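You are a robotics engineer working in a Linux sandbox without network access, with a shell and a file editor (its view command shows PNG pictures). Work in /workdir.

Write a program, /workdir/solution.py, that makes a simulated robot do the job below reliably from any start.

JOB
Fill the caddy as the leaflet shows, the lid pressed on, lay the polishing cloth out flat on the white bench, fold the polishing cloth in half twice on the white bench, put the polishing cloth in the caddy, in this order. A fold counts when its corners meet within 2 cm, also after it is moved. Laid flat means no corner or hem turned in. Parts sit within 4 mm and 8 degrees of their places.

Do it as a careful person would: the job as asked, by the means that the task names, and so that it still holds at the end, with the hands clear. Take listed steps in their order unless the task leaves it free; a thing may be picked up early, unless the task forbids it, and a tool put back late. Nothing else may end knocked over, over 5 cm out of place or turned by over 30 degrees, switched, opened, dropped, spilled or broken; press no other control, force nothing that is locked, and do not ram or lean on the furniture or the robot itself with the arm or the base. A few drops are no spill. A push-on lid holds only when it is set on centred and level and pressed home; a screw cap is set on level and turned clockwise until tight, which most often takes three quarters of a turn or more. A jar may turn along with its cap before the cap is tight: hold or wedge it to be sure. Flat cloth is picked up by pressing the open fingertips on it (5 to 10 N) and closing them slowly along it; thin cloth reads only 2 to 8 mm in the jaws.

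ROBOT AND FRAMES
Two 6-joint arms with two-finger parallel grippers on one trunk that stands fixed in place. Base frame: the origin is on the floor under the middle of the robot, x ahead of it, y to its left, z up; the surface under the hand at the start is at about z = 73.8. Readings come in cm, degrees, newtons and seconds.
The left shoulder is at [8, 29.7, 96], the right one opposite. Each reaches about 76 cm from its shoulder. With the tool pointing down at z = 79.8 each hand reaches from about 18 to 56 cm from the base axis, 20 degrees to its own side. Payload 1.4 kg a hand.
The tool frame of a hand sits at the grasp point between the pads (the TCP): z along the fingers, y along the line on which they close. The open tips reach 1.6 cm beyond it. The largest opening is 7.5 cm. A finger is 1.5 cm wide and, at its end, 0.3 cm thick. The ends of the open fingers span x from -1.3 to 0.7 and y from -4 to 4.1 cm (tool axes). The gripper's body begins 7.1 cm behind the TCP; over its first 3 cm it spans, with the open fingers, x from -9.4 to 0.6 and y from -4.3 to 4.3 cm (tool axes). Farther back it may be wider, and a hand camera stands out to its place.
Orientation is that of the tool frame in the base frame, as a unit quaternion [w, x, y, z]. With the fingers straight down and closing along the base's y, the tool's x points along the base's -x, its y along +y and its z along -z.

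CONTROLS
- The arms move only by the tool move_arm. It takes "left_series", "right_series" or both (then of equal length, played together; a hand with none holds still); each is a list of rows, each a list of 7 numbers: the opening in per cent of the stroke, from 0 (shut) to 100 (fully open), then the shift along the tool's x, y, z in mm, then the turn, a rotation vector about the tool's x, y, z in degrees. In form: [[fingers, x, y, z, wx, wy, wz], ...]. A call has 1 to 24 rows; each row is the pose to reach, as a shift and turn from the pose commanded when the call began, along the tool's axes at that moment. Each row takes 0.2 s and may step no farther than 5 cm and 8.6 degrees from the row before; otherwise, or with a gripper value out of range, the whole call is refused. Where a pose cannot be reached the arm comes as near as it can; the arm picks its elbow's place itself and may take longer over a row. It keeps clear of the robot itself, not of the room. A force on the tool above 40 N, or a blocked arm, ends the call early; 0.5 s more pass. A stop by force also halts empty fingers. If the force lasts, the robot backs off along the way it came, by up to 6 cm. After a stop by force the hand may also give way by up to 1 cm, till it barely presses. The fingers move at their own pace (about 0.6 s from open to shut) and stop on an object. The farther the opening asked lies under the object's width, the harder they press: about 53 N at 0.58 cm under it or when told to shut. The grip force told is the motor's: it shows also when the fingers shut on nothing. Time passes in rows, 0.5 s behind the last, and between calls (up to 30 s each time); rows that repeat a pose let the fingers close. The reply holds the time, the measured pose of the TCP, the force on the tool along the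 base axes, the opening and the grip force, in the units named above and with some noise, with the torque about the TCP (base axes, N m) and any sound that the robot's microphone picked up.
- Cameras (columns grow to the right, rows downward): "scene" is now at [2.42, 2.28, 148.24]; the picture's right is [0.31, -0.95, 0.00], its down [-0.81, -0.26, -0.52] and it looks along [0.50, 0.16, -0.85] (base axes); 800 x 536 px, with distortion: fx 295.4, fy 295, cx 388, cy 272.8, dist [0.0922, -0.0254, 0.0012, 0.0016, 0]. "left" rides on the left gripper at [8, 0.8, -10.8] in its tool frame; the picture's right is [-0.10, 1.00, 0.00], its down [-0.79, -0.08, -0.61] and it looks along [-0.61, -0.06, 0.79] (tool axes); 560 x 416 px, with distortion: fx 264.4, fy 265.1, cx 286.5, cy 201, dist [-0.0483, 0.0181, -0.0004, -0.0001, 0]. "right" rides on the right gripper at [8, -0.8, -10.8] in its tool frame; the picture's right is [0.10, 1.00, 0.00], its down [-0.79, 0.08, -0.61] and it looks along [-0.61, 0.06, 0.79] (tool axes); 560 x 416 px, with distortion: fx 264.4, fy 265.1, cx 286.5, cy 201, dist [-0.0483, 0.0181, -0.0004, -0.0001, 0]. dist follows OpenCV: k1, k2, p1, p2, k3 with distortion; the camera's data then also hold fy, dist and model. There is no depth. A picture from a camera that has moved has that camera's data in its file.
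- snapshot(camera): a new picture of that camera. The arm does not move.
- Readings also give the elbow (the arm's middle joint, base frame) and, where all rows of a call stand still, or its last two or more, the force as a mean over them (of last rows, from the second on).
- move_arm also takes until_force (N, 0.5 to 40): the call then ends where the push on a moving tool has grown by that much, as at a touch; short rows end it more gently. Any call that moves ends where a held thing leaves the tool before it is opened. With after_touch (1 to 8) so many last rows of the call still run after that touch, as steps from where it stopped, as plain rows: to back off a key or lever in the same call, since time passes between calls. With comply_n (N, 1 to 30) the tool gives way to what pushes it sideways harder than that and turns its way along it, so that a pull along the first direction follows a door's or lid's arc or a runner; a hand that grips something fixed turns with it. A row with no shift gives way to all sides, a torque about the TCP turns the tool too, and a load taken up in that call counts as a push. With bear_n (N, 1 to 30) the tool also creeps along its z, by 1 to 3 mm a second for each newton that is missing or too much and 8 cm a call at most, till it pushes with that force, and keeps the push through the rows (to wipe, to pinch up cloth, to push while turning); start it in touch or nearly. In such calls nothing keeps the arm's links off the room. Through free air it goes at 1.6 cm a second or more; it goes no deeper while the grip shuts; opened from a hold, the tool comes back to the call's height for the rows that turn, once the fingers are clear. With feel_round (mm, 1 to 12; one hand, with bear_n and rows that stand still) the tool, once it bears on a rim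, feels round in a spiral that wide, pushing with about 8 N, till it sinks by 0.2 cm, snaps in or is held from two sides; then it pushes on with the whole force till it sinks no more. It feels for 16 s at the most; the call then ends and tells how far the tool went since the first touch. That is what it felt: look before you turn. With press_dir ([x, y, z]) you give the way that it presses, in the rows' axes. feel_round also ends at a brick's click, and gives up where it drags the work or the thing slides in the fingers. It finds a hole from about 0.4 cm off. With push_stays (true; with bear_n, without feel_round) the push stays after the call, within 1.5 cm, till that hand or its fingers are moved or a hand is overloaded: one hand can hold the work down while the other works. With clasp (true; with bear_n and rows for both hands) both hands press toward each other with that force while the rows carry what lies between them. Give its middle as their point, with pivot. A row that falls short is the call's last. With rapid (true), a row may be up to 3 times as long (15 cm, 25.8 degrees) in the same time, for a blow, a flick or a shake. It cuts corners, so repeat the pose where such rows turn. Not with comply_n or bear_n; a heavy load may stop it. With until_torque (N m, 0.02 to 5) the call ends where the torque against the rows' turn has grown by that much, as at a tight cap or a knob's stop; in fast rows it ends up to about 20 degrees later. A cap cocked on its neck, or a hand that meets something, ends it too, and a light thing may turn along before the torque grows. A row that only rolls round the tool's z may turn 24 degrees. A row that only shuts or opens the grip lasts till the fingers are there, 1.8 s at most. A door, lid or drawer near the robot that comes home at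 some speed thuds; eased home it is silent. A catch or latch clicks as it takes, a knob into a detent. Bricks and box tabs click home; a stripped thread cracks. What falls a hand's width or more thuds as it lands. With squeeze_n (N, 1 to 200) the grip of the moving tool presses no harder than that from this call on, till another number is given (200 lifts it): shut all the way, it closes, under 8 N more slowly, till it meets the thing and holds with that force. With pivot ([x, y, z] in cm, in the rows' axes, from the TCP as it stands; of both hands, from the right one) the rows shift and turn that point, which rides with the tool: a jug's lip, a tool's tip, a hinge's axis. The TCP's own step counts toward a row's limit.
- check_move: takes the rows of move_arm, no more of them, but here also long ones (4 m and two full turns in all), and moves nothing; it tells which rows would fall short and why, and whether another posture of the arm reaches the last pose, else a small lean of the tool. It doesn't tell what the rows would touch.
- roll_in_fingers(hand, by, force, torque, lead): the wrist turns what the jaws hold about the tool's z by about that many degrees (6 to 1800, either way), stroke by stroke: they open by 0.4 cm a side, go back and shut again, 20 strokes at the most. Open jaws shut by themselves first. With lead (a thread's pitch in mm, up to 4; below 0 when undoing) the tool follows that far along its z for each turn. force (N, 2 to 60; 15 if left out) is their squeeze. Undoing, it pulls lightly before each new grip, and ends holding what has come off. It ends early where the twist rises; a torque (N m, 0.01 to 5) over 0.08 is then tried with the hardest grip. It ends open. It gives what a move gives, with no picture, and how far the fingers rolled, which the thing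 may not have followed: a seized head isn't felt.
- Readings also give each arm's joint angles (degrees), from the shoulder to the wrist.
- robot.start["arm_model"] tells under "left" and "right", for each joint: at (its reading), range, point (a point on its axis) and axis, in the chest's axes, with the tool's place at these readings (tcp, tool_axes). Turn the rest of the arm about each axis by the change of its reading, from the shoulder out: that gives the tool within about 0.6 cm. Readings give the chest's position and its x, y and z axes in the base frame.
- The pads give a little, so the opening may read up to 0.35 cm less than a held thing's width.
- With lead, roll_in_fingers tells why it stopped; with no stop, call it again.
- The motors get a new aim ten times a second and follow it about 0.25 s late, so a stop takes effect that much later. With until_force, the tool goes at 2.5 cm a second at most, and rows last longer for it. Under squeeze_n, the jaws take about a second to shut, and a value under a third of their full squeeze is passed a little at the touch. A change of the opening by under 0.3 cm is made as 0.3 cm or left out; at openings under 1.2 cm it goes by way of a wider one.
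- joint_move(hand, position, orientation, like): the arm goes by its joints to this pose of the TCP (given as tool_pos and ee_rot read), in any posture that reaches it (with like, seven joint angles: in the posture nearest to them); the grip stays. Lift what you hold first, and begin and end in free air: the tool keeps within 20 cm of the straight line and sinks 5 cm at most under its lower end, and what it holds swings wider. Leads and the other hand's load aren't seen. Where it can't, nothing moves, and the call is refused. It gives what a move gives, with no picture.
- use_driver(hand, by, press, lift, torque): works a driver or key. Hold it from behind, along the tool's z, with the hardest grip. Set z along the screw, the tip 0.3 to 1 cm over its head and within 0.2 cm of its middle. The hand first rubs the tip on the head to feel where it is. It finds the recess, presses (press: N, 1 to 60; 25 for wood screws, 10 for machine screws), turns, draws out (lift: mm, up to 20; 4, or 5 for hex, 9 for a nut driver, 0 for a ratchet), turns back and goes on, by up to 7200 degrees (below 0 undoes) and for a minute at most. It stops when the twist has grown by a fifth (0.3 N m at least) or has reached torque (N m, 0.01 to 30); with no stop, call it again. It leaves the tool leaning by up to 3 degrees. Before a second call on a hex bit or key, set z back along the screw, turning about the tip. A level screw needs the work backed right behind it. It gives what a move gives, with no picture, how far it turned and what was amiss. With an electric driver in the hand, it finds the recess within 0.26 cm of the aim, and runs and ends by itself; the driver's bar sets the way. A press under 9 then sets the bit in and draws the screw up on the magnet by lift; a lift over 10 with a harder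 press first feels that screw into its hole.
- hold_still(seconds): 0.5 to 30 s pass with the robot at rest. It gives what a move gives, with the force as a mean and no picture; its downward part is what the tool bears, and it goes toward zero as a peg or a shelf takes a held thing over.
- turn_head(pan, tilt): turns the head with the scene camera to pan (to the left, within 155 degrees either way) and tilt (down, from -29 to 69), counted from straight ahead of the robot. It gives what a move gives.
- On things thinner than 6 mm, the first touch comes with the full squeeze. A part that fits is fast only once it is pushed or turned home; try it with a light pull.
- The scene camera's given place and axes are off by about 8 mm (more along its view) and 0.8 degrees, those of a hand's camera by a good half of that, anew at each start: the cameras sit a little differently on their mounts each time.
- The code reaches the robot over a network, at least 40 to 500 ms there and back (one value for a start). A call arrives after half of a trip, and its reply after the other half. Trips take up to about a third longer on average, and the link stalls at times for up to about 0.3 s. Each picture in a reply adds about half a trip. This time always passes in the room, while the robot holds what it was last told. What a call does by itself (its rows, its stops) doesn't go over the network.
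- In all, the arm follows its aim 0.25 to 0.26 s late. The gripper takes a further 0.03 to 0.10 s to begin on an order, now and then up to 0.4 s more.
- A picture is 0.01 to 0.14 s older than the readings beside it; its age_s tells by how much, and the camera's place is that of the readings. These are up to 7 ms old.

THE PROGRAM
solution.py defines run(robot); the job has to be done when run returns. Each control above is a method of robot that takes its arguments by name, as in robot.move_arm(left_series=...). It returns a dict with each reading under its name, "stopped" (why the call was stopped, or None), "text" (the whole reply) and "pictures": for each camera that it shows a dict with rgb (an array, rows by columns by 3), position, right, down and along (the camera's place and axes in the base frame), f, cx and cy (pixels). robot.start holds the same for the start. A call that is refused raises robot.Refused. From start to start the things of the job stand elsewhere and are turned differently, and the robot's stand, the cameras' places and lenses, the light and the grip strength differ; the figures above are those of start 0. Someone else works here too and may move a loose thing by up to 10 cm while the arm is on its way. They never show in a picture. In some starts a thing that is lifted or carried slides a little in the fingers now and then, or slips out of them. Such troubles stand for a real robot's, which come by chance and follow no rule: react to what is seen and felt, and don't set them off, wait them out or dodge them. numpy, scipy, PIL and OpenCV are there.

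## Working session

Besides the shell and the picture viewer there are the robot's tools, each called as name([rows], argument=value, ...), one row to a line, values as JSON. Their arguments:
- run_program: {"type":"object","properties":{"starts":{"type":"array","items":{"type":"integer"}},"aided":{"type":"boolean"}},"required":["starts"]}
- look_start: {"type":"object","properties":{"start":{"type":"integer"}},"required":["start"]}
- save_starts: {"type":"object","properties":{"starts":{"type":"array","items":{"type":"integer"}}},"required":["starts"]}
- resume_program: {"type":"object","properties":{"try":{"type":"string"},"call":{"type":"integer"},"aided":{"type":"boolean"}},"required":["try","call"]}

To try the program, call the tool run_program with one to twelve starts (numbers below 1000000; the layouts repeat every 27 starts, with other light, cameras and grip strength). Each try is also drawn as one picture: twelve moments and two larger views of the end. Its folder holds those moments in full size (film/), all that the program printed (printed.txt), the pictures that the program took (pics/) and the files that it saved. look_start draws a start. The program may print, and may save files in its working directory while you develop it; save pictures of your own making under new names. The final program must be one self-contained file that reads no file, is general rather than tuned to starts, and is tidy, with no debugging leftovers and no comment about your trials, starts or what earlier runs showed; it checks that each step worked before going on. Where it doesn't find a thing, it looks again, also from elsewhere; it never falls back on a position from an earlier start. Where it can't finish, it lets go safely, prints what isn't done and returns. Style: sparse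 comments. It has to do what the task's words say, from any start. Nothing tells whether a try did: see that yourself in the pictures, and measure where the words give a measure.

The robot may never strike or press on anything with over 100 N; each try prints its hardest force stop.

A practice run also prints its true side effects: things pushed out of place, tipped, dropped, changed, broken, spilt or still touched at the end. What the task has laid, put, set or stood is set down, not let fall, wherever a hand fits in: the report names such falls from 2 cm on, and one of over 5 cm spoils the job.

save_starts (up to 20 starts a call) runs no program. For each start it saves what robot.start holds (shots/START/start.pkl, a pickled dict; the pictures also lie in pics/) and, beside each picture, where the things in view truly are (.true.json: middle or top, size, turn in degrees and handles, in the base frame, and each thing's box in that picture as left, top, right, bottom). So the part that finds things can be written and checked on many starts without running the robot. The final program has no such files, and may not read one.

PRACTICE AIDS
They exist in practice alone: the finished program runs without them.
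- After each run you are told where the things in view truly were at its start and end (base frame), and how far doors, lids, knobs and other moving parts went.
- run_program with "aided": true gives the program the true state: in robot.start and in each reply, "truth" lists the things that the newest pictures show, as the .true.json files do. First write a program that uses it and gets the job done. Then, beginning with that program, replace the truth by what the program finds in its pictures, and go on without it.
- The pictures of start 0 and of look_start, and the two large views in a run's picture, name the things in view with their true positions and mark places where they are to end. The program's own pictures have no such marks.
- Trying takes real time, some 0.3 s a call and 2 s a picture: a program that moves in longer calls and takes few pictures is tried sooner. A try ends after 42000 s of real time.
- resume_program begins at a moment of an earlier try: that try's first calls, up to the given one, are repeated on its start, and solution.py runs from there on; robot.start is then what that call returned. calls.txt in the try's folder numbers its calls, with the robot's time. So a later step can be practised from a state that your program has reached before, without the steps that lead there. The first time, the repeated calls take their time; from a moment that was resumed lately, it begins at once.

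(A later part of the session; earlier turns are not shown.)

```bash
cd /workdir/dev; cat body.py rig.py
```

```text
# ---------------------------------------------------------------- the robot's body

STROKE = 7.5
FINGER_OUTLINE = np.array([[0.77, 1.96, -4.86], [0.7, 0.67, -1.58], [0.64, 0.13, 1.55], [0.0, 0, 1.37],
                           [-0.65, 0, 1.26], [-2.12, 0, -0.54], [-4.02, 0, -3.57]])
FINGER_BODY = np.array([[x, y, z] for z, far, thick in (
    (1.4, -0.65, 0.3), (0.6, -1.25, 0.4), (-0.3, -2.0, 0.5), (-1.3, -2.6, 0.7), (-2.4, -3.3, 1.05),
    (-3.6, -4.05, 1.5), (-5.2, -5.1, 2.15), (-7.1, -6.2, 2.3))
    for x in np.linspace(0.72, far, 3 if z > -2 else 5) for y in (0, thick)])
FINGER_SLIDE = np.vstack([rectangle([-4.3, 0.3, z], [5.1, 2.2]) for z in (-6.8, -9.5)])
PALM = np.array([[x, y, z] for x in np.linspace(-9.4, 0.7, 6) for y in np.linspace(-4.3, 4.3, 5)
                 for z in (-6.9, -10.2) if z > -8 or abs(y) > 4])
CAMERA_SIZE = 1.6
SHELF = Box([23.5, 81, 4])
SHELF_AT = np.array([3.5, 0, 85.6])
BALL = unit([[a, b, c] for a in (-1, 0, 1) for b in (-1, 0, 1) for c in (-1, 0, 1) if a or b or c])


def both_fingers(points, gap):
    return [(points + [0, gap / 2, 0]) * [1, s, 1] for s in (1, -1)]


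def gripper_parts(gap):
    return both_fingers(FINGER_BODY, gap) + both_fingers(FINGER_SLIDE, gap) + [PALM]


def tip_drop(R, gap=0.0):
    """How far the lowest point of the fingers lies below the TCP."""
    return -(np.vstack(both_fingers(FINGER_OUTLINE[2:], gap)) @ R[2, :3]).min()


def limbs(hand, q):
    """Upper arm, elbow, forearm, wrist, motor, camera stalk and camera as (end, end, radius)."""
    T, (shoulder, elbow, fore, wrist) = chain(hand, q)
    bend = elbow + rot_z(q[0]) @ rot_y(q[1] + q[2] - 90) @ [5, 0, 5.5]
    motor, foot, lens = apply(T, [[-4.4, 0, -11], [-2, 0, -12.5], [8.6, 0.8 * SIDE[hand], -11.6]])
    return [(shoulder, elbow, 4.2), (elbow, bend, 5.4), (bend, fore, 4.6), (fore, wrist, 4.8),
            (wrist, motor, 3.4), (foot, lens, 0.8), (lens, lens, CAMERA_SIZE)]


def limb_balls(hand, q):
    a, b, radius = (np.array(v) for v in zip(*limbs(hand, q)))
    t = np.linspace(0, 1, 5)[:, None]
    return (a[:, None] + t * (b - a)[:, None]).reshape(-1, 3), np.repeat(radius, len(t))


def arm_balls(hand, q):
    """Arm and hand as balls, with the gap that the robot keeps between the arms' links."""
    centres, radii = limb_balls(hand, q)
    radii[:20] += 1.0
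    return np.c_[np.vstack([centres, apply(fk(hand, q), [[-4.4, 0, -8], [-1, 0, -2]])]), np.r_[radii, 5.5, 2.5]]


def apart(a, b):
    return (spatial.distance.cdist(a[:, :3], b[:, :3]) - a[:, 3:] - b[:, 3]).min()


def row_share(hand, a, b):
    """The step between two sets of joint readings, as a share of the longest row."""
    step = untwist(inv(fk(hand, a)) @ fk(hand, b))
    return max(norm(step[:3]) / 5.0, norm(step[3:]) / 8.6)


class Trouble(Exception):
    """The job can't go on."""


class Slip(Trouble):
    """A step went wrong and may be tried again."""


class Blocked(Slip):
    """A step can't be done with things lying as they do."""


class Arms:
    """Drives the soft joints. Friction makes each trail its order by a slack, which is learnt on the way."""

    STIFFNESS = np.array([1.3, 1.25, 1.3, 0.37, 0.25, 0.25])

    def __init__(self, robot):
        self.robot = robot
        self.q, self.heard = {}, []
        self.read(robot.start)
        self.order = dict(self.q)
        self.synced = dict.fromkeys(HANDS, False)
        self.way = {hand: np.zeros(6) for hand in HANDS}
        self.lag = {hand: np.c_[np.zeros(6), [0.26, 0.88, 0.56, 0.5, 0.48, 0.38]] for hand in HANDS}
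        self.doubt = {hand: np.tile(np.diag([0.1, 0.02]), (6, 1, 1)) for hand in HANDS}
        self.grip = {hand: self.gap(hand) if self.state[hand + "_finger_force"] < 5 else 0.0 for hand in HANDS}

    def read(self, reply):
        if "left_tool_pos" in reply:
            self.state = reply
            for hand in HANDS:
                R = Rotation.from_quat(np.roll(reply[hand + "_ee_rot"], -1)).as_matrix()
                self.q[hand] = ik(hand, pose(R, reply[hand + "_tool_pos"]), False)
        if reply.get("heard"):
            self.heard.append(str(reply["heard"]))
        return reply

    def gap(self, hand):
        return self.state[hand + "_finger_gap"]

    def sync(self, hand):
        """Makes the commanded pose a known one; for a hand in free air."""
        if not self.synced[hand]:
            q = self.q[hand]
            T = fk(hand, q)
            try:
                reply = self.robot.joint_move(hand=hand, position=T[:3, 3].tolist(),
                                              orientation=np.roll(Rotation.from_matrix(T[:3, :3]).as_quat(), 1).tolist())
            except self.robot.Refused:
                return
            self.read(reply)
            self.order[hand], self.way[hand], self.synced[hand] = q, np.zeros(6), not reply["stopped"]
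            self.lag[hand][:, 0] = 0

    def play(self, orders, **options):
        """Plays each hand's (joint orders, opening) rows together. Gives why they ended early, if so."""
        rows = {hand: [(self.order[hand], self.grip[hand])] for hand in orders}
        for k in range(max(map(len, orders.values()))):
            goal = {hand: series[min(k, len(series) - 1)] for hand, series in orders.items()}
            for count in itertools.count(2):
                steps = {hand: np.linspace(rows[hand][-1][0], goal[hand][0], count) for hand in orders}
                if all(row_share(hand, a, b) < 0.93 for hand, qs in steps.items() for a, b in zip(qs, qs[1:])):
                    break
            for hand, qs in steps.items():
                rows[hand] += [(q, goal[hand][1]) for q in qs[1:]]
        scale = np.repeat([10, 1], 3)
        for first in range(1, max(map(len, rows.values())), 24):
            series = {}
            for hand in orders:
                back = inv(fk(hand, self.order[hand]))
                part = rows[hand][first:first + 24]
                series[hand + "_series"] = [
                    np.r_[np.clip(100 * grip / STROKE, 0, 100), untwist(back @ fk(hand, q)) * scale].tolist()
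                    for q, grip in part]
                self.order[hand], self.grip[hand] = part[-1]
            reply = self.read(self.robot.move_arm(**series, **options))
            why = reply["stopped"] or next((f"short: {v}" for k, v in reply.items() if "out of reach" in k), None)
            if why:
                self.synced = dict.fromkeys(HANDS, False)
                for hand in orders:
                    self.order[hand], self.way[hand] = self.q[hand], np.zeros(6)
                return why
        return None

    def follow(self, paths, free=True, **options):
        """Makes the joints themselves follow the rows; learns from where they end up if the hand is free."""
        orders, moved, start = {}, {}, dict(self.q)
        for hand, path in paths.items():
            at, (sag, slack) = self.q[hand], self.lag[hand].T
            orders[hand], moved[hand] = [], np.zeros(6, bool)
            for q, grip in path:
                going = np.abs(q - at) > 0.04
                self.way[hand] = np.where(going, np.sign(q - at), self.way[hand])
                at = np.where(going, q, at)
                moved[hand] |= going
                orders[hand].append((at + sag + self.way[hand] * slack * np.where(moved[hand], 1, 0.7), grip))
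        why = self.play(orders, **options)
        for hand, path in paths.items() if free and not why else []:
            miss, P = path[-1][0] - self.q[hand], self.doubt[hand]
            drift = 0.012 + min(0.003 * norm(self.q[hand] - start[hand]), 0.08) if self.synced[hand] else 1.0
            P += np.array([0.3, 1, 1, 1, 0.4, 0.4])[:, None, None] * np.diag([drift, 0.0003])
            H = np.c_[np.ones(6), self.way[hand]] * moved[hand][:, None]
            spread = (P @ H[..., None])[..., 0]
            gain = spread / ((spread * H).sum(1, keepdims=True) + 0.04 + 0.2 * (self.q[hand][2] < 40))
            self.lag[hand] = np.clip(self.lag[hand] + gain * np.clip(miss, -2.5, 2.5)[:, None], [-3, 0], [3, 1.5])
            self.synced[hand] &= np.abs(miss).max() < 4
            P -= gain[..., None] * spread[:, None]
        dbg("follow", self, paths, why)
        return why

    def pushing(self, hand, q, force):
        """The orders with which the tool, held at q, pushes with this force."""
        torque = np.degrees(jacobian(hand, q)[:3].T) @ force / 100
        sag, slack = self.lag[hand].T
        return q + sag + torque / self.STIFFNESS + slack * np.clip(torque / self.STIFFNESS, -1, 1) * 0.6


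# ---------------------------------------------------------------- looking and moving

class Rig(Arms):
    """The arms and cameras in the room; poses here are true ones, as far as the pictures tell."""

    def __init__(self, robot):
        super().__init__(robot)
        views = {hand: View(robot.snapshot(camera=hand)["pictures"][hand]) for hand in HANDS}
        self.world = World({hand: inv(fk(hand, self.q[hand])) @ views[hand].told for hand in HANDS})
        self.world.q = self.q
        self.white = {}
        self.heap = np.zeros((0, 3))
        self.fingers_seen = {}
        for hand, view in views.items():
            view.hand, view.q = hand, self.q[hand]
            self.fingers_seen[hand] = self.gap(hand) > 7 and self.world.observe_fingers(view, self.gap(hand)) > 0.7

    @property
    def bench(self):
        return self.world.place("bench")

    def tool(self, hand):
        return self.world.tool(hand, self.q[hand])

    def solve(self, hand, T, strict=True):
        q = ik(hand, T, strict)
        if q is None:
            return None
        q = q - self.world.joint_error(hand, q)
        if strict and ((q < JOINT_MIN) | (q > JOINT_MAX)).any():
            return None
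        return np.clip(q, JOINT_MIN, JOINT_MAX)

    def look(self, hand=None):
        camera = hand or "scene"
        view = View(self.robot.snapshot(camera=camera)["pictures"][camera])
        view.hand = hand
        if hand:
            view.q = self.q[hand]
            self.world.arm_moved(hand, view.q)
            if not self.fingers_seen[hand] and self.gap(hand) > 4 and not self.world.riders(hand):
                self.fingers_seen[hand] = self.world.observe_fingers(view, self.gap(hand)) > 0.7
        view.T = self.world.camera(view)
        back = inv(view.T)
        hidden = view.hull(apply(back, SHELF.corners + SHELF_AT), 3) & (hand is None)
        for other in HANDS:
            for points in gripper_parts(self.gap(other)):
                hidden |= view.hull(apply(back @ self.tool(other), points), 4)
            q = self.q[other] + self.world.joint_error(other, self.q[other])
            for a, b, radius in limbs(other, q) if other != hand else []:
                hidden |= view.hull(apply(back, np.vstack([a + BALL * (radius + 0.7), b + BALL * (radius + 0.7)])), 3)
        view.clear = ~hidden
        if "bench" in self.world.slot:
            self.balance(view)
        dbg("look", self, view)
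        return view

    def balance(self, view):
        white, weight = bench_white(view, self.bench, ~self.cover(view, "bench"))
        total, sum_ = self.white.get(view.hand, (1e-3, 1e-3 * np.percentile(view.smooth, 70, axis=(0, 1))))
        self.white[view.hand] = total, sum_ = total + weight, sum_ + weight * white
        view.white = sum_ / total

    def cover(self, view, name):
        """The pixels in which other things stand before this one."""
        def far(thing):
            return norm(self.world.place(thing)[:2, 3] - view.T[:2, 3])

        mask = np.zeros_like(view.clear)
        for other, on in self.world.on.items():
            if other in (name, "leaflet", self.world.on.get(name)) or self.world.on.get(name) in HANDS:
                continue
            if name in ("bench", "caddy") or on in HANDS or far(other) < far(name) - 1:
                mask |= view.hull(apply(inv(view.T) @ self.world.place(other), SHAPES[other].corners), 2)
        return mask

    def observe(self, view, name, need=0.5, commit=True):
        clear = view.clear
        edge_maps(view)
        view.clear = clear & ~self.cover(view, name)
        support = self.world.observe(view, name, need, commit)
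        dbg("observe", self, view, name, support)
        view.clear = clear
        return support

    def in_sight(self, view, name):
        px = view.project(apply(self.world.place(name), np.vstack([P for _, P, _ in SHAPES[name].skin()])))
        return (view.shows(px) * (sample(np.float32(self.cover(view, name)), px) < 0.5)).mean()

    def distance(self, points, skip=(), low=0.0):
        """From points to the walls and to whatever stands on the bench."""
        local = apply(inv(self.bench), points)
        room = np.minimum(BENCH_HALF[0] - local[..., 0], BENCH_HALF[1] - local[..., 1]) - 1.5
        beside = local[..., 1] + BENCH_HALF[1]
        room = np.minimum(room, np.maximum(beside + 1, local[..., 2] - 4))
        room = np.minimum(room, np.maximum(beside + 12, local[..., 2] - 19))
        for name in self.world.on:
            if name in skip or self.world.on[name] in HANDS:
                continue
            local = apply(inv(self.world.place(name)), points)
            if name == "leaflet":
                top = LEAFLET_FACE[2]
                before = local @ unit([-top[2], 0, top[0]])
                room = np.minimum(room, np.max([before, np.abs(local[..., 1]) - top[1], local[..., 2] - top[2]], 0) - 1)
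            else:
                if name == "caddy":
                    in_tray = TRAY_HALF - np.abs(local - TRAY_MIDDLE)[..., :2].max(-1)
                    local[..., 2] += low + np.clip(in_tray, 0, CADDY_TOP - CADDY_FLOOR)
                near = (local[..., 2] ** 2 < 400) & (norm(local[..., :2]) < SHAPES[name].radius + 8)
                room[near] = np.minimum(room[near], SHAPES[name].distance(local[near]))
        if len(self.heap) and "cloth" not in skip:
            room = np.minimum(room, spatial.cKDTree(self.heap).query(points, distance_upper_bound=11)[0] - 2.5)
        return np.minimum(room, 8)

    def rooms(self, hand, qs, gap, load=None, skip=()):
        """Free space round the arm and its load, for each set of joint readings: to things, the trunk and the other arm."""
        qs = [q + self.world.joint_error(hand, q) for q in qs]
        local = np.vstack(gripper_parts(gap))
        grounded = local[:, 2] > -2
        if load is not None:
            local, grounded = np.vstack([local, load]), np.r_[grounded, np.ones(len(load), bool)]
        balls = [limb_balls(hand, q) for q in qs]
        points = np.array([np.vstack([b, apply(fk(hand, q), local)]) for q, (b, _) in zip(qs, balls)])
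        radii = np.r_[balls[0][1], np.zeros(len(local))]
        low = 1.3 * np.r_[0 * balls[0][1], grounded]
        things = (np.minimum(self.distance(points, skip, low), points[..., 2] - self.world.level + low) - radii).min(1)
        outer, size = points[:, 15:], radii[15:] + np.where(radii[15:] == CAMERA_SIZE, 4.0, 1.5)
        own = np.minimum(SHELF.distance(outer - SHELF_AT), norm(outer - arm_root(hand) + UP * 2) - 6) - size
        own = np.minimum(own.min(1), (norm(points[..., :2] - [-2, 0]) - radii).min(1) - 6)
        other, between = OTHER[hand], np.full(len(qs), 8.0)
        if other not in skip:
            centres, sizes = limb_balls(other, self.q[other])
            jaws = apply(fk(other, self.q[other]), np.vstack(gripper_parts(self.gap(other)))[::3])
            balls = np.c_[np.vstack([centres, jaws]), np.r_[sizes, np.ones(len(jaws))]]
            between = [apart(np.c_[P, radii], balls) - 3.5 for P in points]
        return np.c_[things, own, between]

    def room(self, *arguments, **options):
        return self.rooms(*arguments, **options).min(1)

    def load(self, hand):
        for name in self.world.riders(hand):
            return apply(inv(self.tool(hand)) @ self.world.place(name), SHAPES[name].corners)
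        return None

    def line(self, hand, goal, step=2.0, start=None, ease=True):
        """Joint readings along a straight way."""
        start = self.tool(hand) if start is None else start
        d = untwist(inv(start) @ goal)
        length = max(norm(d[:3]) / step, norm(d[3:]) / (2.2 * step), 0.01)
        t = np.linspace(0, 1, int(np.ceil(length)) + 1)[1:]
        if ease:
            t = np.r_[t[:-1], 1 - 0.25 * t[0], 1]
        return [self.solve(hand, blend(start, goal, k), False) for k in t]

    def go(self, hand, qs, grip=None, **options):
        grip = self.grip[hand] if grip is None else grip
        return self.follow({hand: [(q, grip) for q in qs]}, **options)

    def glide(self, hand, goal, step=1.5, grip=None, **options):
        return self.go(hand, self.line(hand, goal, step), grip, **options)

    def jaws(self, hand, grip, rows=2, **options):
        return self.play({hand: [(self.order[hand], grip)] * rows}, **options)

    def detours(self, hand, ends):
        """Ways by the joints between two sets of readings, from the lowest to the most roundabout."""
        for out in (0, 9):
            for height, draw_in in ((0, 0), (8, 0), (12, 0), (16, 0), (20, 0), (25, 0), (25, 0.3), (34, 0.3)):
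                sides = []
                for q in ends:
                    T = self.world.tool(hand, q)
                    up = shifted(T, UP * max(0, self.world.level + height - T[2, 3]) + [out * (T[0, 3] < 32), 0, 0])
                    sides.append([q] + self.line(hand, up, 1.5, T, False))
                middle = through(sides[0][-1], sides[1][-1])
                middle += np.outer(np.sin(np.linspace(0, np.pi, len(middle))), [0, -110, 60, 0, 0, 0]) * draw_in
                yield np.vstack([sides[0], middle, sides[1][::-1]])
        dice = np.random.default_rng(0)
        for _ in range(80 * (not self.world.riders(hand))):
            yield through(ends[0], *(0.8 * a + 0.2 * b + dice.normal(0, 18, 6) for a, b in (ends, ends[::-1])), ends[1])

    def route(self, hand, goal, gap, load=None, skip=()):
        """The first way to the goal that has room to spare, else the one with most room."""
        ends = [self.q[hand], goal]
        tight = self.rooms(hand, ends, gap, load, skip)
        best = (-np.inf, None)
        for way in self.detours(hand, ends):
            way = np.clip(way, JOINT_MIN, JOINT_MAX)
            tips = np.array([fk(hand, q)[:3, 3] for q in way])
            allowed = np.min([tight[k] + 0.15 * norm(tips - tips[-k])[:, None] - 0.3 for k in (0, 1)], 0)
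            spare = (self.rooms(hand, way, gap, load, skip) - np.minimum(allowed, 1.8)).min()
            if spare > best[0]:
                best = (spare, way)
            if spare > 0:
                break
        dbg("route", self, hand, len(best[1]), best[0], tight.min(1))
        if best[0] < -1.6:
            raise Blocked(f"the {hand} arm has no free way")
        return thinned(hand, best[1], 0.82 if self.synced[hand] and best[0] > 0 else 0.4)

    def travel(self, hand, goal, grip=None, load=None, skip=()):
        """Takes a hand to a pose, or to joint readings, round whatever is in its way."""
        goal = goal if goal.ndim == 1 else self.solve(hand, goal, False)
        load = self.load(hand) if load is None else load
        for _ in range(4):
            why = self.go(hand, self.route(hand, goal, max(self.gap(hand), grip or 0), load, skip), grip)
            if not why and not self.synced[hand] and self.room(hand, [self.q[hand]], self.gap(hand), load)[0] > 1.5:
                self.sync(hand)
            if not why or not why.startswith("short"):
                return why
            # Held off by the robot's own body: lifting the wrist frees the camera.
            self.go(hand, [np.clip(self.q[hand] - [0, 0, 0, 24, 0, 0], JOINT_MIN - 2, JOINT_MAX)])
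        return why

    def hides(self, hand, q, watch):
        """The share of the watched points that the arm hides from the head."""
        eye = np.array([2.0, 0.0, 148.0])
        centres, radii = limb_balls(hand, q)
        centres = np.vstack([centres, apply(fk(hand, q), [[-3, 0, -6], [0, 0, -1]])]) - eye
        aside = norm(np.cross(unit(watch - eye)[:, None], centres)) - np.r_[radii, 7, 5]
        return (aside.min(1) < 2.5).mean()

    def park(self, hands=HANDS, watch=None, passing=()):
        """Draws arms back to where they hide least of the watched points, and let the other arm pass."""
        if watch is None:
            watch = plane_grid(self.bench @ pose(p=[-13, 0, 0]), (20, 45), 5).reshape(-1, 3)
        for hand in hands:
            qs = [np.array([heading(self.bench[:3, 0]) + SIDE[hand] * turn, *bend, 0, 0])
                  for turn in (-60, -25, -10, 5, 25, 50, 80) for bend in ((-48, 100, 80), (-45, 130, 50), (15, 85, 55))]
            qs = [q for q in qs if abs(q[0]) < JOINT_MAX[0]]
            room = self.room(hand, qs, STROKE, skip=[OTHER[hand]])
            cost = [20 * self.hides(hand, q, watch) + max(0, 5 - free) + 0.004 * np.abs(q - self.q[hand]).max()
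                    + 0.5 * (q[1] > 0) for q, free in zip(qs, room)]
            for other in passing:
                cost += np.maximum([7 - apart(arm_balls(hand, q), arm_balls(OTHER[hand], other)) for q in qs], 0)
            for k in np.argsort(cost)[:3]:
                with contextlib.suppress(Blocked):
                    if np.abs(qs[k] - self.q[hand]).max() < 5 or not self.travel(hand, qs[k]):
                        break


def through(*stops):
    return np.vstack([np.linspace(a, b, int(np.abs(b - a).max() / 2) + 2) for a, b in zip(stops, stops[1:])])


def thinned(hand, way, pace=0.82):
    """As few of the joint readings as make rows of a good length, with a soft end."""
    kept = [way[0]]
    for q, following in zip(way[1:], way[2:]):
        if row_share(hand, kept[-1], following) > pace:
            kept.append(q)
    return kept[1:] + [0.25 * kept[-1] + 0.75 * way[-1], way[-1]]
```

```bash
cd /workdir/dev; cat kin.py; cat world.py
```

```text
import contextlib
import itertools
from collections import namedtuple
from operator import itemgetter

import numpy as np
import cv2
from scipy import interpolate, ndimage, optimize, spatial
from scipy.spatial.transform import Rotation

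HANDS = ("left", "right")
SIDE = {"left": 1.0, "right": -1.0}
OTHER = {"left": "right", "right": "left"}
UP = np.array([0.0, 0.0, 1.0])
by_score = itemgetter(0)


# ---------------------------------------------------------------- geometry

def unit(v):
    v = np.asarray(v, float)
    return v / np.maximum(np.linalg.norm(v, axis=-1, keepdims=True), 1e-9)


def norm(v):
    return np.linalg.norm(v, axis=-1)


def rot_x(a):
    c, s = np.cos(np.radians(a)), np.sin(np.radians(a))
    return np.array([[1, 0, 0], [0, c, -s], [0, s, c]])


def rot_y(a):
    c, s = np.cos(np.radians(a)), np.sin(np.radians(a))
    return np.array([[c, 0, s], [0, 1, 0], [-s, 0, c]])


def rot_z(a):
    c, s = np.cos(np.radians(a)), np.sin(np.radians(a))
    return np.array([[c, -s, 0], [s, c, 0], [0, 0, 1]])


def rot_vec(v):
    return cv2.Rodrigues(np.radians(np.asarray(v, float)))[0]


def turn_of(R):
    return np.degrees(Rotation.from_matrix(R).as_rotvec())


def pose(R=None, p=(0, 0, 0)):
    T = np.eye(4)
    if R is not None:
        T[:3, :3] = R
    T[:3, 3] = p
    return T


def inv(T):
    return pose(T[:3, :3].T, -T[:3, :3].T @ T[:3, 3])


def apply(T, pts):
    return np.asarray(pts, float) @ T[:3, :3].T + T[:3, 3]


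def shifted(T, d):
    return pose(T[:3, :3], T[:3, 3] + d)


def twist(v):
    return pose(rot_vec(v[3:]), v[:3])


def untwist(T):
    return np.r_[T[:3, 3], turn_of(T[:3, :3])]


def blend(A, B, t):
    return A @ twist(t * untwist(inv(A) @ B))


def wrap(a, period=360.0):
    return (a + period / 2) % period - period / 2


def heading(v):
    return np.degrees(np.arctan2(v[1], v[0]))


def toward(a):
    return np.array([np.cos(np.radians(a)), np.sin(np.radians(a)), 0.0])


def tool_axes(azimuth, tilt):
    """Jaws level, fingers leaning from straight down toward the azimuth."""
    return rot_z(azimuth) @ rot_y(-tilt) @ np.diag([-1.0, 1.0, -1.0])


# ---------------------------------------------------------------- arm model

SHOULDER_OUT, UPPER_ARM, WRIST_LINK = 2.0, 26.4, 7.4
FOREARM = np.array([24.5, 0.0, 6.0])
WRIST_TO_TCP = np.array([4.4, 0.0, 16.63])
TOOL_AT_ZERO = np.array([[0.0, 0, 1], [0, 1, 0], [-1, 0, 0]])
JOINT_MIN = np.array([-145.0, -52, 16, -87, -86, -116])
JOINT_MAX = np.array([145.0, 116, 172, 87, 86, 116])


def arm_root(hand):
    return np.array([6.0, 30.0 * SIDE[hand], 96.0])


def chain(hand, q):
    """Tool pose and the points shoulder, elbow, forearm's end, wrist."""
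    R = rot_z(q[0])
    shoulder = arm_root(hand) + R[:, 0] * SHOULDER_OUT
    R = R @ rot_y(q[1])
    elbow = shoulder + R[:, 2] * UPPER_ARM
    R = R @ rot_y(q[2] - 90)
    fore = elbow + R @ FOREARM
    R = R @ rot_y(q[3])
    wrist = fore + R[:, 0] * WRIST_LINK
    R = R @ rot_z(q[4]) @ rot_x(q[5]) @ TOOL_AT_ZERO
    return pose(R, wrist + R @ WRIST_TO_TCP), np.array([shoulder, elbow, fore, wrist])


def fk(hand, q):
    return chain(hand, q)[0]


def ik(hand, T, strict=True):
    R = T[:3, :3]
    w = T[:3, 3] - R @ WRIST_TO_TCP - arm_root(hand)
    q1 = heading(w)
    M = rot_z(-q1) @ R @ TOOL_AT_ZERO.T
    q5 = np.degrees(np.arcsin(np.clip(M[1, 0], -1, 1)))
    pitch = np.degrees(np.arctan2(-M[2, 0], M[0, 0]))
    q6 = np.degrees(np.arctan2(-M[1, 2], M[1, 1]))
    out = np.hypot(w[0], w[1]) - SHOULDER_OUT - WRIST_LINK * np.cos(np.radians(pitch))
    up = w[2] + WRIST_LINK * np.sin(np.radians(pitch))
    a, b = UPPER_ARM, norm(FOREARM)
    c = (out * out + up * up - a * a - b * b) / (2 * a * b)
    if strict and abs(c) > 1:
        return None
    bend = np.arccos(np.clip(c, -1, 1))
    q2 = np.degrees(np.arctan2(out, up) - np.arctan2(b * np.sin(bend), a + b * np.cos(bend)))
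    q3 = np.degrees(bend + np.arctan2(FOREARM[2], FOREARM[0]))
    q = np.array([q1, q2, q3, wrap(pitch + 90 - q2 - q3), q5, q6])
    if strict and ((q < JOINT_MIN) | (q > JOINT_MAX)).any():
        return None
    return q


def jacobian(hand, q):
    """Shift (cm) and turn (degrees) of the tool in base axes for each degree of a joint."""
    T, (shoulder, elbow, fore, wrist) = chain(hand, q)
    plane = rot_z(q[0])
    axes = np.array([UP, plane[:, 1], plane[:, 1], plane[:, 1],
                     (plane @ rot_y(q[1] + q[2] + q[3] - 90))[:, 2], T[:3, 2]])
    at = np.array([arm_root(hand), shoulder, elbow, fore, wrist, wrist])
    return np.vstack([np.radians(np.cross(axes, T[:3, 3] - at)).T, axes.T])


# ---------------------------------------------------------------- the things of the job

CADDY_TOP, CADDY_FLOOR = 3.0, 0.6
POCKET_ROW, POCKET_DEPTH = 10.8, CADDY_TOP - CADDY_FLOOR
POCKET = {"tin": -7.2, "brush": -2.0, "flask": 2.5, "cork": 7.91}
TRAY_MIDDLE, TRAY_HALF = np.array([0.0, -4.0, CADDY_FLOOR]), 10.0
BENCH_HALF = np.array([34.8, 48.2])
LEAFLET_FACE = np.array([[0, -21, 0.2], [14.3, -21, 26.5], [14.3, 21, 26.5], [0, 21, 0.2]])
PARTS = ("tin", "lid", "brush", "flask", "cork")
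SHAPES = {
    "bench": Wire([stroke(rectangle([0, 0, 0], BENCH_HALF), 1.0, True),
                   stroke(rectangle([0, 0, -3], BENCH_HALF)[[0, 3]], 2.0)]),
    "leaflet": Wire([stroke(LEAFLET_FACE, 1.0, True)]),
    "caddy": Box([21.4, 29.4, CADDY_TOP], "wood", 0.8, [
        ring([POCKET["tin"], POCKET_ROW, CADDY_TOP], 2.8, 48),
        ring([POCKET["brush"], POCKET_ROW, CADDY_TOP], 0.99, 28),
        ring([POCKET["flask"], POCKET_ROW, CADDY_TOP], 1.7, 36),
        stroke(rectangle([POCKET["cork"], POCKET_ROW, CADDY_TOP], [1.95, 2.65]), 0.4, True),
        stroke(rectangle([0, TRAY_MIDDLE[1], CADDY_TOP], [TRAY_HALF] * 2), 1.0, True)]),
    "stand": Box([5.0, 5.0, 2.4], "olive", top=[ring([0, 0, 2.4], 1.05, 16)]),
    "tin": Lathe([(2.68, 0), (2.7, 0.45), (2.7, 3.1), (2.68, 4.32)], [1, 2, 3], "- green - yellow"),
    "lid": Lathe([(2.94, 0), (2.94, 0.95), (2.84, 1.08)], [0, 2], "green - green"),
    "brush": Lathe([(0.85, 0), (0.85, 4.4), (1.02, 5.8), (1.12, 5.85), (1.16, 7.9), (1.5, 10.7), (1.0, 11)],
                   [0, 2], "red red - - bristle - bristle"),
    "flask": Lathe([(1.55, 0), (1.57, 2.5), (1.57, 5.1), (1.55, 5.7), (0.95, 6.9), (1.0, 6.95), (1.0, 8.3)],
                   [0, 1, 2, 6], "brown pale - brown - black black"),
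    "cork": Box([3.5, 4.9, 4.75], "wood"),
}


class World:
    """Kalman filter over the cameras' and joints' errors and the places of the things."""

    PLAY = np.array([0.14, 0.14, 0.2, 0.25, 0.2, 0.2])

    def __init__(self, mounts):
        self.mounts = mounts
        self.x, self.P, self.slot = np.zeros(0), np.zeros((0, 0)), {}
        self.rest, self.on, self.q = {}, {}, {}
        self.seen_from = {hand: np.zeros(6) for hand in HANDS}
        self.reset("head", np.zeros(6), [0.5, 0.5, 0.8, 0.55, 0.55, 0.55])
        for hand in HANDS:
            self.reset((hand, "joints"), np.zeros(6), [0.9, 1.3, 1.6, 2.8, 2.2, 2.6])
            self.reset((hand, "play"), np.zeros(6), self.PLAY)
            self.reset((hand, "mount"), np.zeros(6), [0.3, 0.3, 0.5, 0.3, 0.3, 0.3])

    def reset(self, key, value, spread):
        if key not in self.slot:
            self.slot[key] = slice(len(self.x), len(self.x) + len(value))
            self.x, self.P = np.pad(self.x, (0, len(value))), np.pad(self.P, (0, len(value)))
        s = self.slot[key]
        self.x[s], self.P[s], self.P[:, s] = value, 0, 0
        self.loosen(key, spread)

    def loosen(self, key, spread):
        s = self.slot[key]
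        self.P[s, s] += np.diag(np.square(spread))

    def put(self, name, T, spread=(0.6, 0.6, 0, 0, 0, 5), on=None):
        """Notes a thing at T; it rests on the bench, or goes with another thing or a hand."""
        self.on[name] = on
        self.rest[name] = inv(self.carrier(on, self.x)) @ T
        self.reset(name, np.zeros(6), spread)

    def forget(self, name):
        self.rest.pop(name, None)
        self.on.pop(name, None)

    def riders(self, carrier):
        return [name for name, on in self.on.items() if on == carrier]

    @property
    def level(self):
        return self.x[self.slot["bench"]][3]

    def carrier(self, on, x):
        if on in HANDS:
            return self.tool(on, self.q[on], x)
        return self.place(on, x) if on else pose(p=UP * x[self.slot["bench"]][3])

    def place(self, name, x=None):
        x = self.x if x is None else x
        a = x[self.slot[name]]
        if name == "bench":
            return pose(rot_z(a[2]), a[[0, 1, 3]])
        rest = self.rest[name]
        return self.carrier(self.on[name], x) @ pose(rot_vec(a[3:]) @ rest[:3, :3], rest[:3, 3] + a[:3])

    def mount(self, hand, x=None):
        return self.mounts[hand] @ twist((self.x if x is None else x)[self.slot[hand, "mount"]])

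    def kinship(self, hand, q):
        return np.exp(-(norm(q - self.seen_from[hand]) / 45) ** 2)

    def joint_error(self, hand, q, x=None):
        x = self.x if x is None else x
        return x[self.slot[hand, "joints"]] + self.kinship(hand, q) * x[self.slot[hand, "play"]]

    def tool(self, hand, q, x=None):
        return fk(hand, q + self.joint_error(hand, q, x))

    def arm_moved(self, hand, q):
        keep = self.kinship(hand, q) * (0.85 if norm(q - self.seen_from[hand]) > 0.3 else 1)
        s = self.slot[hand, "play"]
        self.x[s] *= keep
        self.P[s] *= keep
        self.P[:, s] *= keep
        self.loosen((hand, "play"), self.PLAY * np.sqrt(1 - keep ** 2))
        self.seen_from[hand] = q

    def camera(self, view, x=None):
        x = self.x if x is None else x
        if view.hand is None:
            return view.told @ twist(x[self.slot["head"]])
        return self.tool(view.hand, view.q, x) @ self.mount(view.hand, x)

    def keys_of(self, view):
        return ["head"] if view.hand is None else [(view.hand, k) for k in ("joints", "play", "mount")]

    def slope(self, measure, keys):
        H = np.zeros((len(measure(self.x)), len(self.x)))
        here = measure(self.x)
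        for i in np.concatenate([np.arange(len(self.x))[self.slot[k]] for k in keys]):
            x = self.x.copy()
            x[i] += 0.01
            H[:, i] = (measure(x) - here) / 0.01
        return H

    def learn(self, miss, keys, noise):
        """Corrects the state so that miss(x) comes near zero; refuses what is too unlikely."""
        H = self.slope(miss, keys)
        S = H @ self.P @ H.T + np.diag(np.square(noise))
        r = miss(self.x)
        if r @ np.linalg.solve(S, r) > 20:
            return False
        gain = self.P @ H.T @ np.linalg.inv(S)
        self.x, self.P = self.x - gain @ r, self.P - gain @ S @ gain.T
        return True

    def match(self, view, shape, relative, keys, need, noise, commit=True):
        """Fits the shape, seen at relative(x), and learns from it. Gives the share of edges found."""
        T0 = relative(self.x)
        back = inv(T0)
        H = self.slope(lambda x: untwist(back @ relative(x)), keys)
        L = np.linalg.cholesky(H @ self.P @ H.T + np.diag(np.square(noise)))
        fit = locate(view, shape, lambda y: T0 @ twist(L @ y), 6)
        if fit is None or fit.x @ fit.x > 36:
            return 0.0
        if commit and fit.support[0] >= need:
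            gain = np.linalg.solve(L, H @ self.P).T
            self.x = self.x + gain @ fit.x
            self.P = self.P - gain @ (np.eye(6) - np.linalg.inv(np.eye(6) + fit.information / 3)) @ gain.T
            view.T = self.camera(view)
        return fit.support[0]

    def observe(self, view, name, need=0.5, commit=True):
        far = norm(self.place(name)[:3, 3] - view.T[:3, 3])
        on = self.on.get(name)
        lean = {"bench": 0.1, "caddy": 0.12, "leaflet": 1.5}.get(name, 0.2 if on else 0.6)
        noise = [0.02 + (0.006 if name == "leaflet" else 0.0012) * far] * 3 + [lean] * 3
        shape = SHAPES[name]
        if on and name in POCKET:
            foot = (inv(self.place("caddy")) @ self.place(name))[:3, 3] - [POCKET[name], POCKET_ROW, CADDY_TOP]
            shape = Sunk(shape, -foot[2]) if norm(foot[:2]) < 1 and foot[2] < -0.2 else shape
        keys = self.keys_of(view) + ["bench", name] + ["caddy"] * (on == "caddy")
        return self.match(view, shape, lambda x: inv(self.camera(view, x)) @ self.place(name, x),
                          keys, need, noise, commit)

    def observe_all(self, view):
        """Learns the camera's pose from all that stands on the bench together."""
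        names = [name for name in self.on if self.on[name] not in HANDS and name != "leaflet"]
        back = inv(self.place("bench"))
        group = Group([(SHAPES[name], back @ self.place(name)) for name in names + ["bench"]])
        return self.match(view, group, lambda x: inv(self.camera(view, x)) @ self.place("bench", x),
                          self.keys_of(view) + ["bench"], 0.25, [0.35] * 3 + [0.4] * 3)

    def observe_fingers(self, view, gap):
        shape = Wire([stroke(P, 0.3) for P in both_fingers(FINGER_OUTLINE, gap)])
        return self.match(view, shape, lambda x: inv(self.mount(view.hand, x)), [(view.hand, "mount")],
                          0.7, [0.04] * 3 + [0.3] * 3)
```

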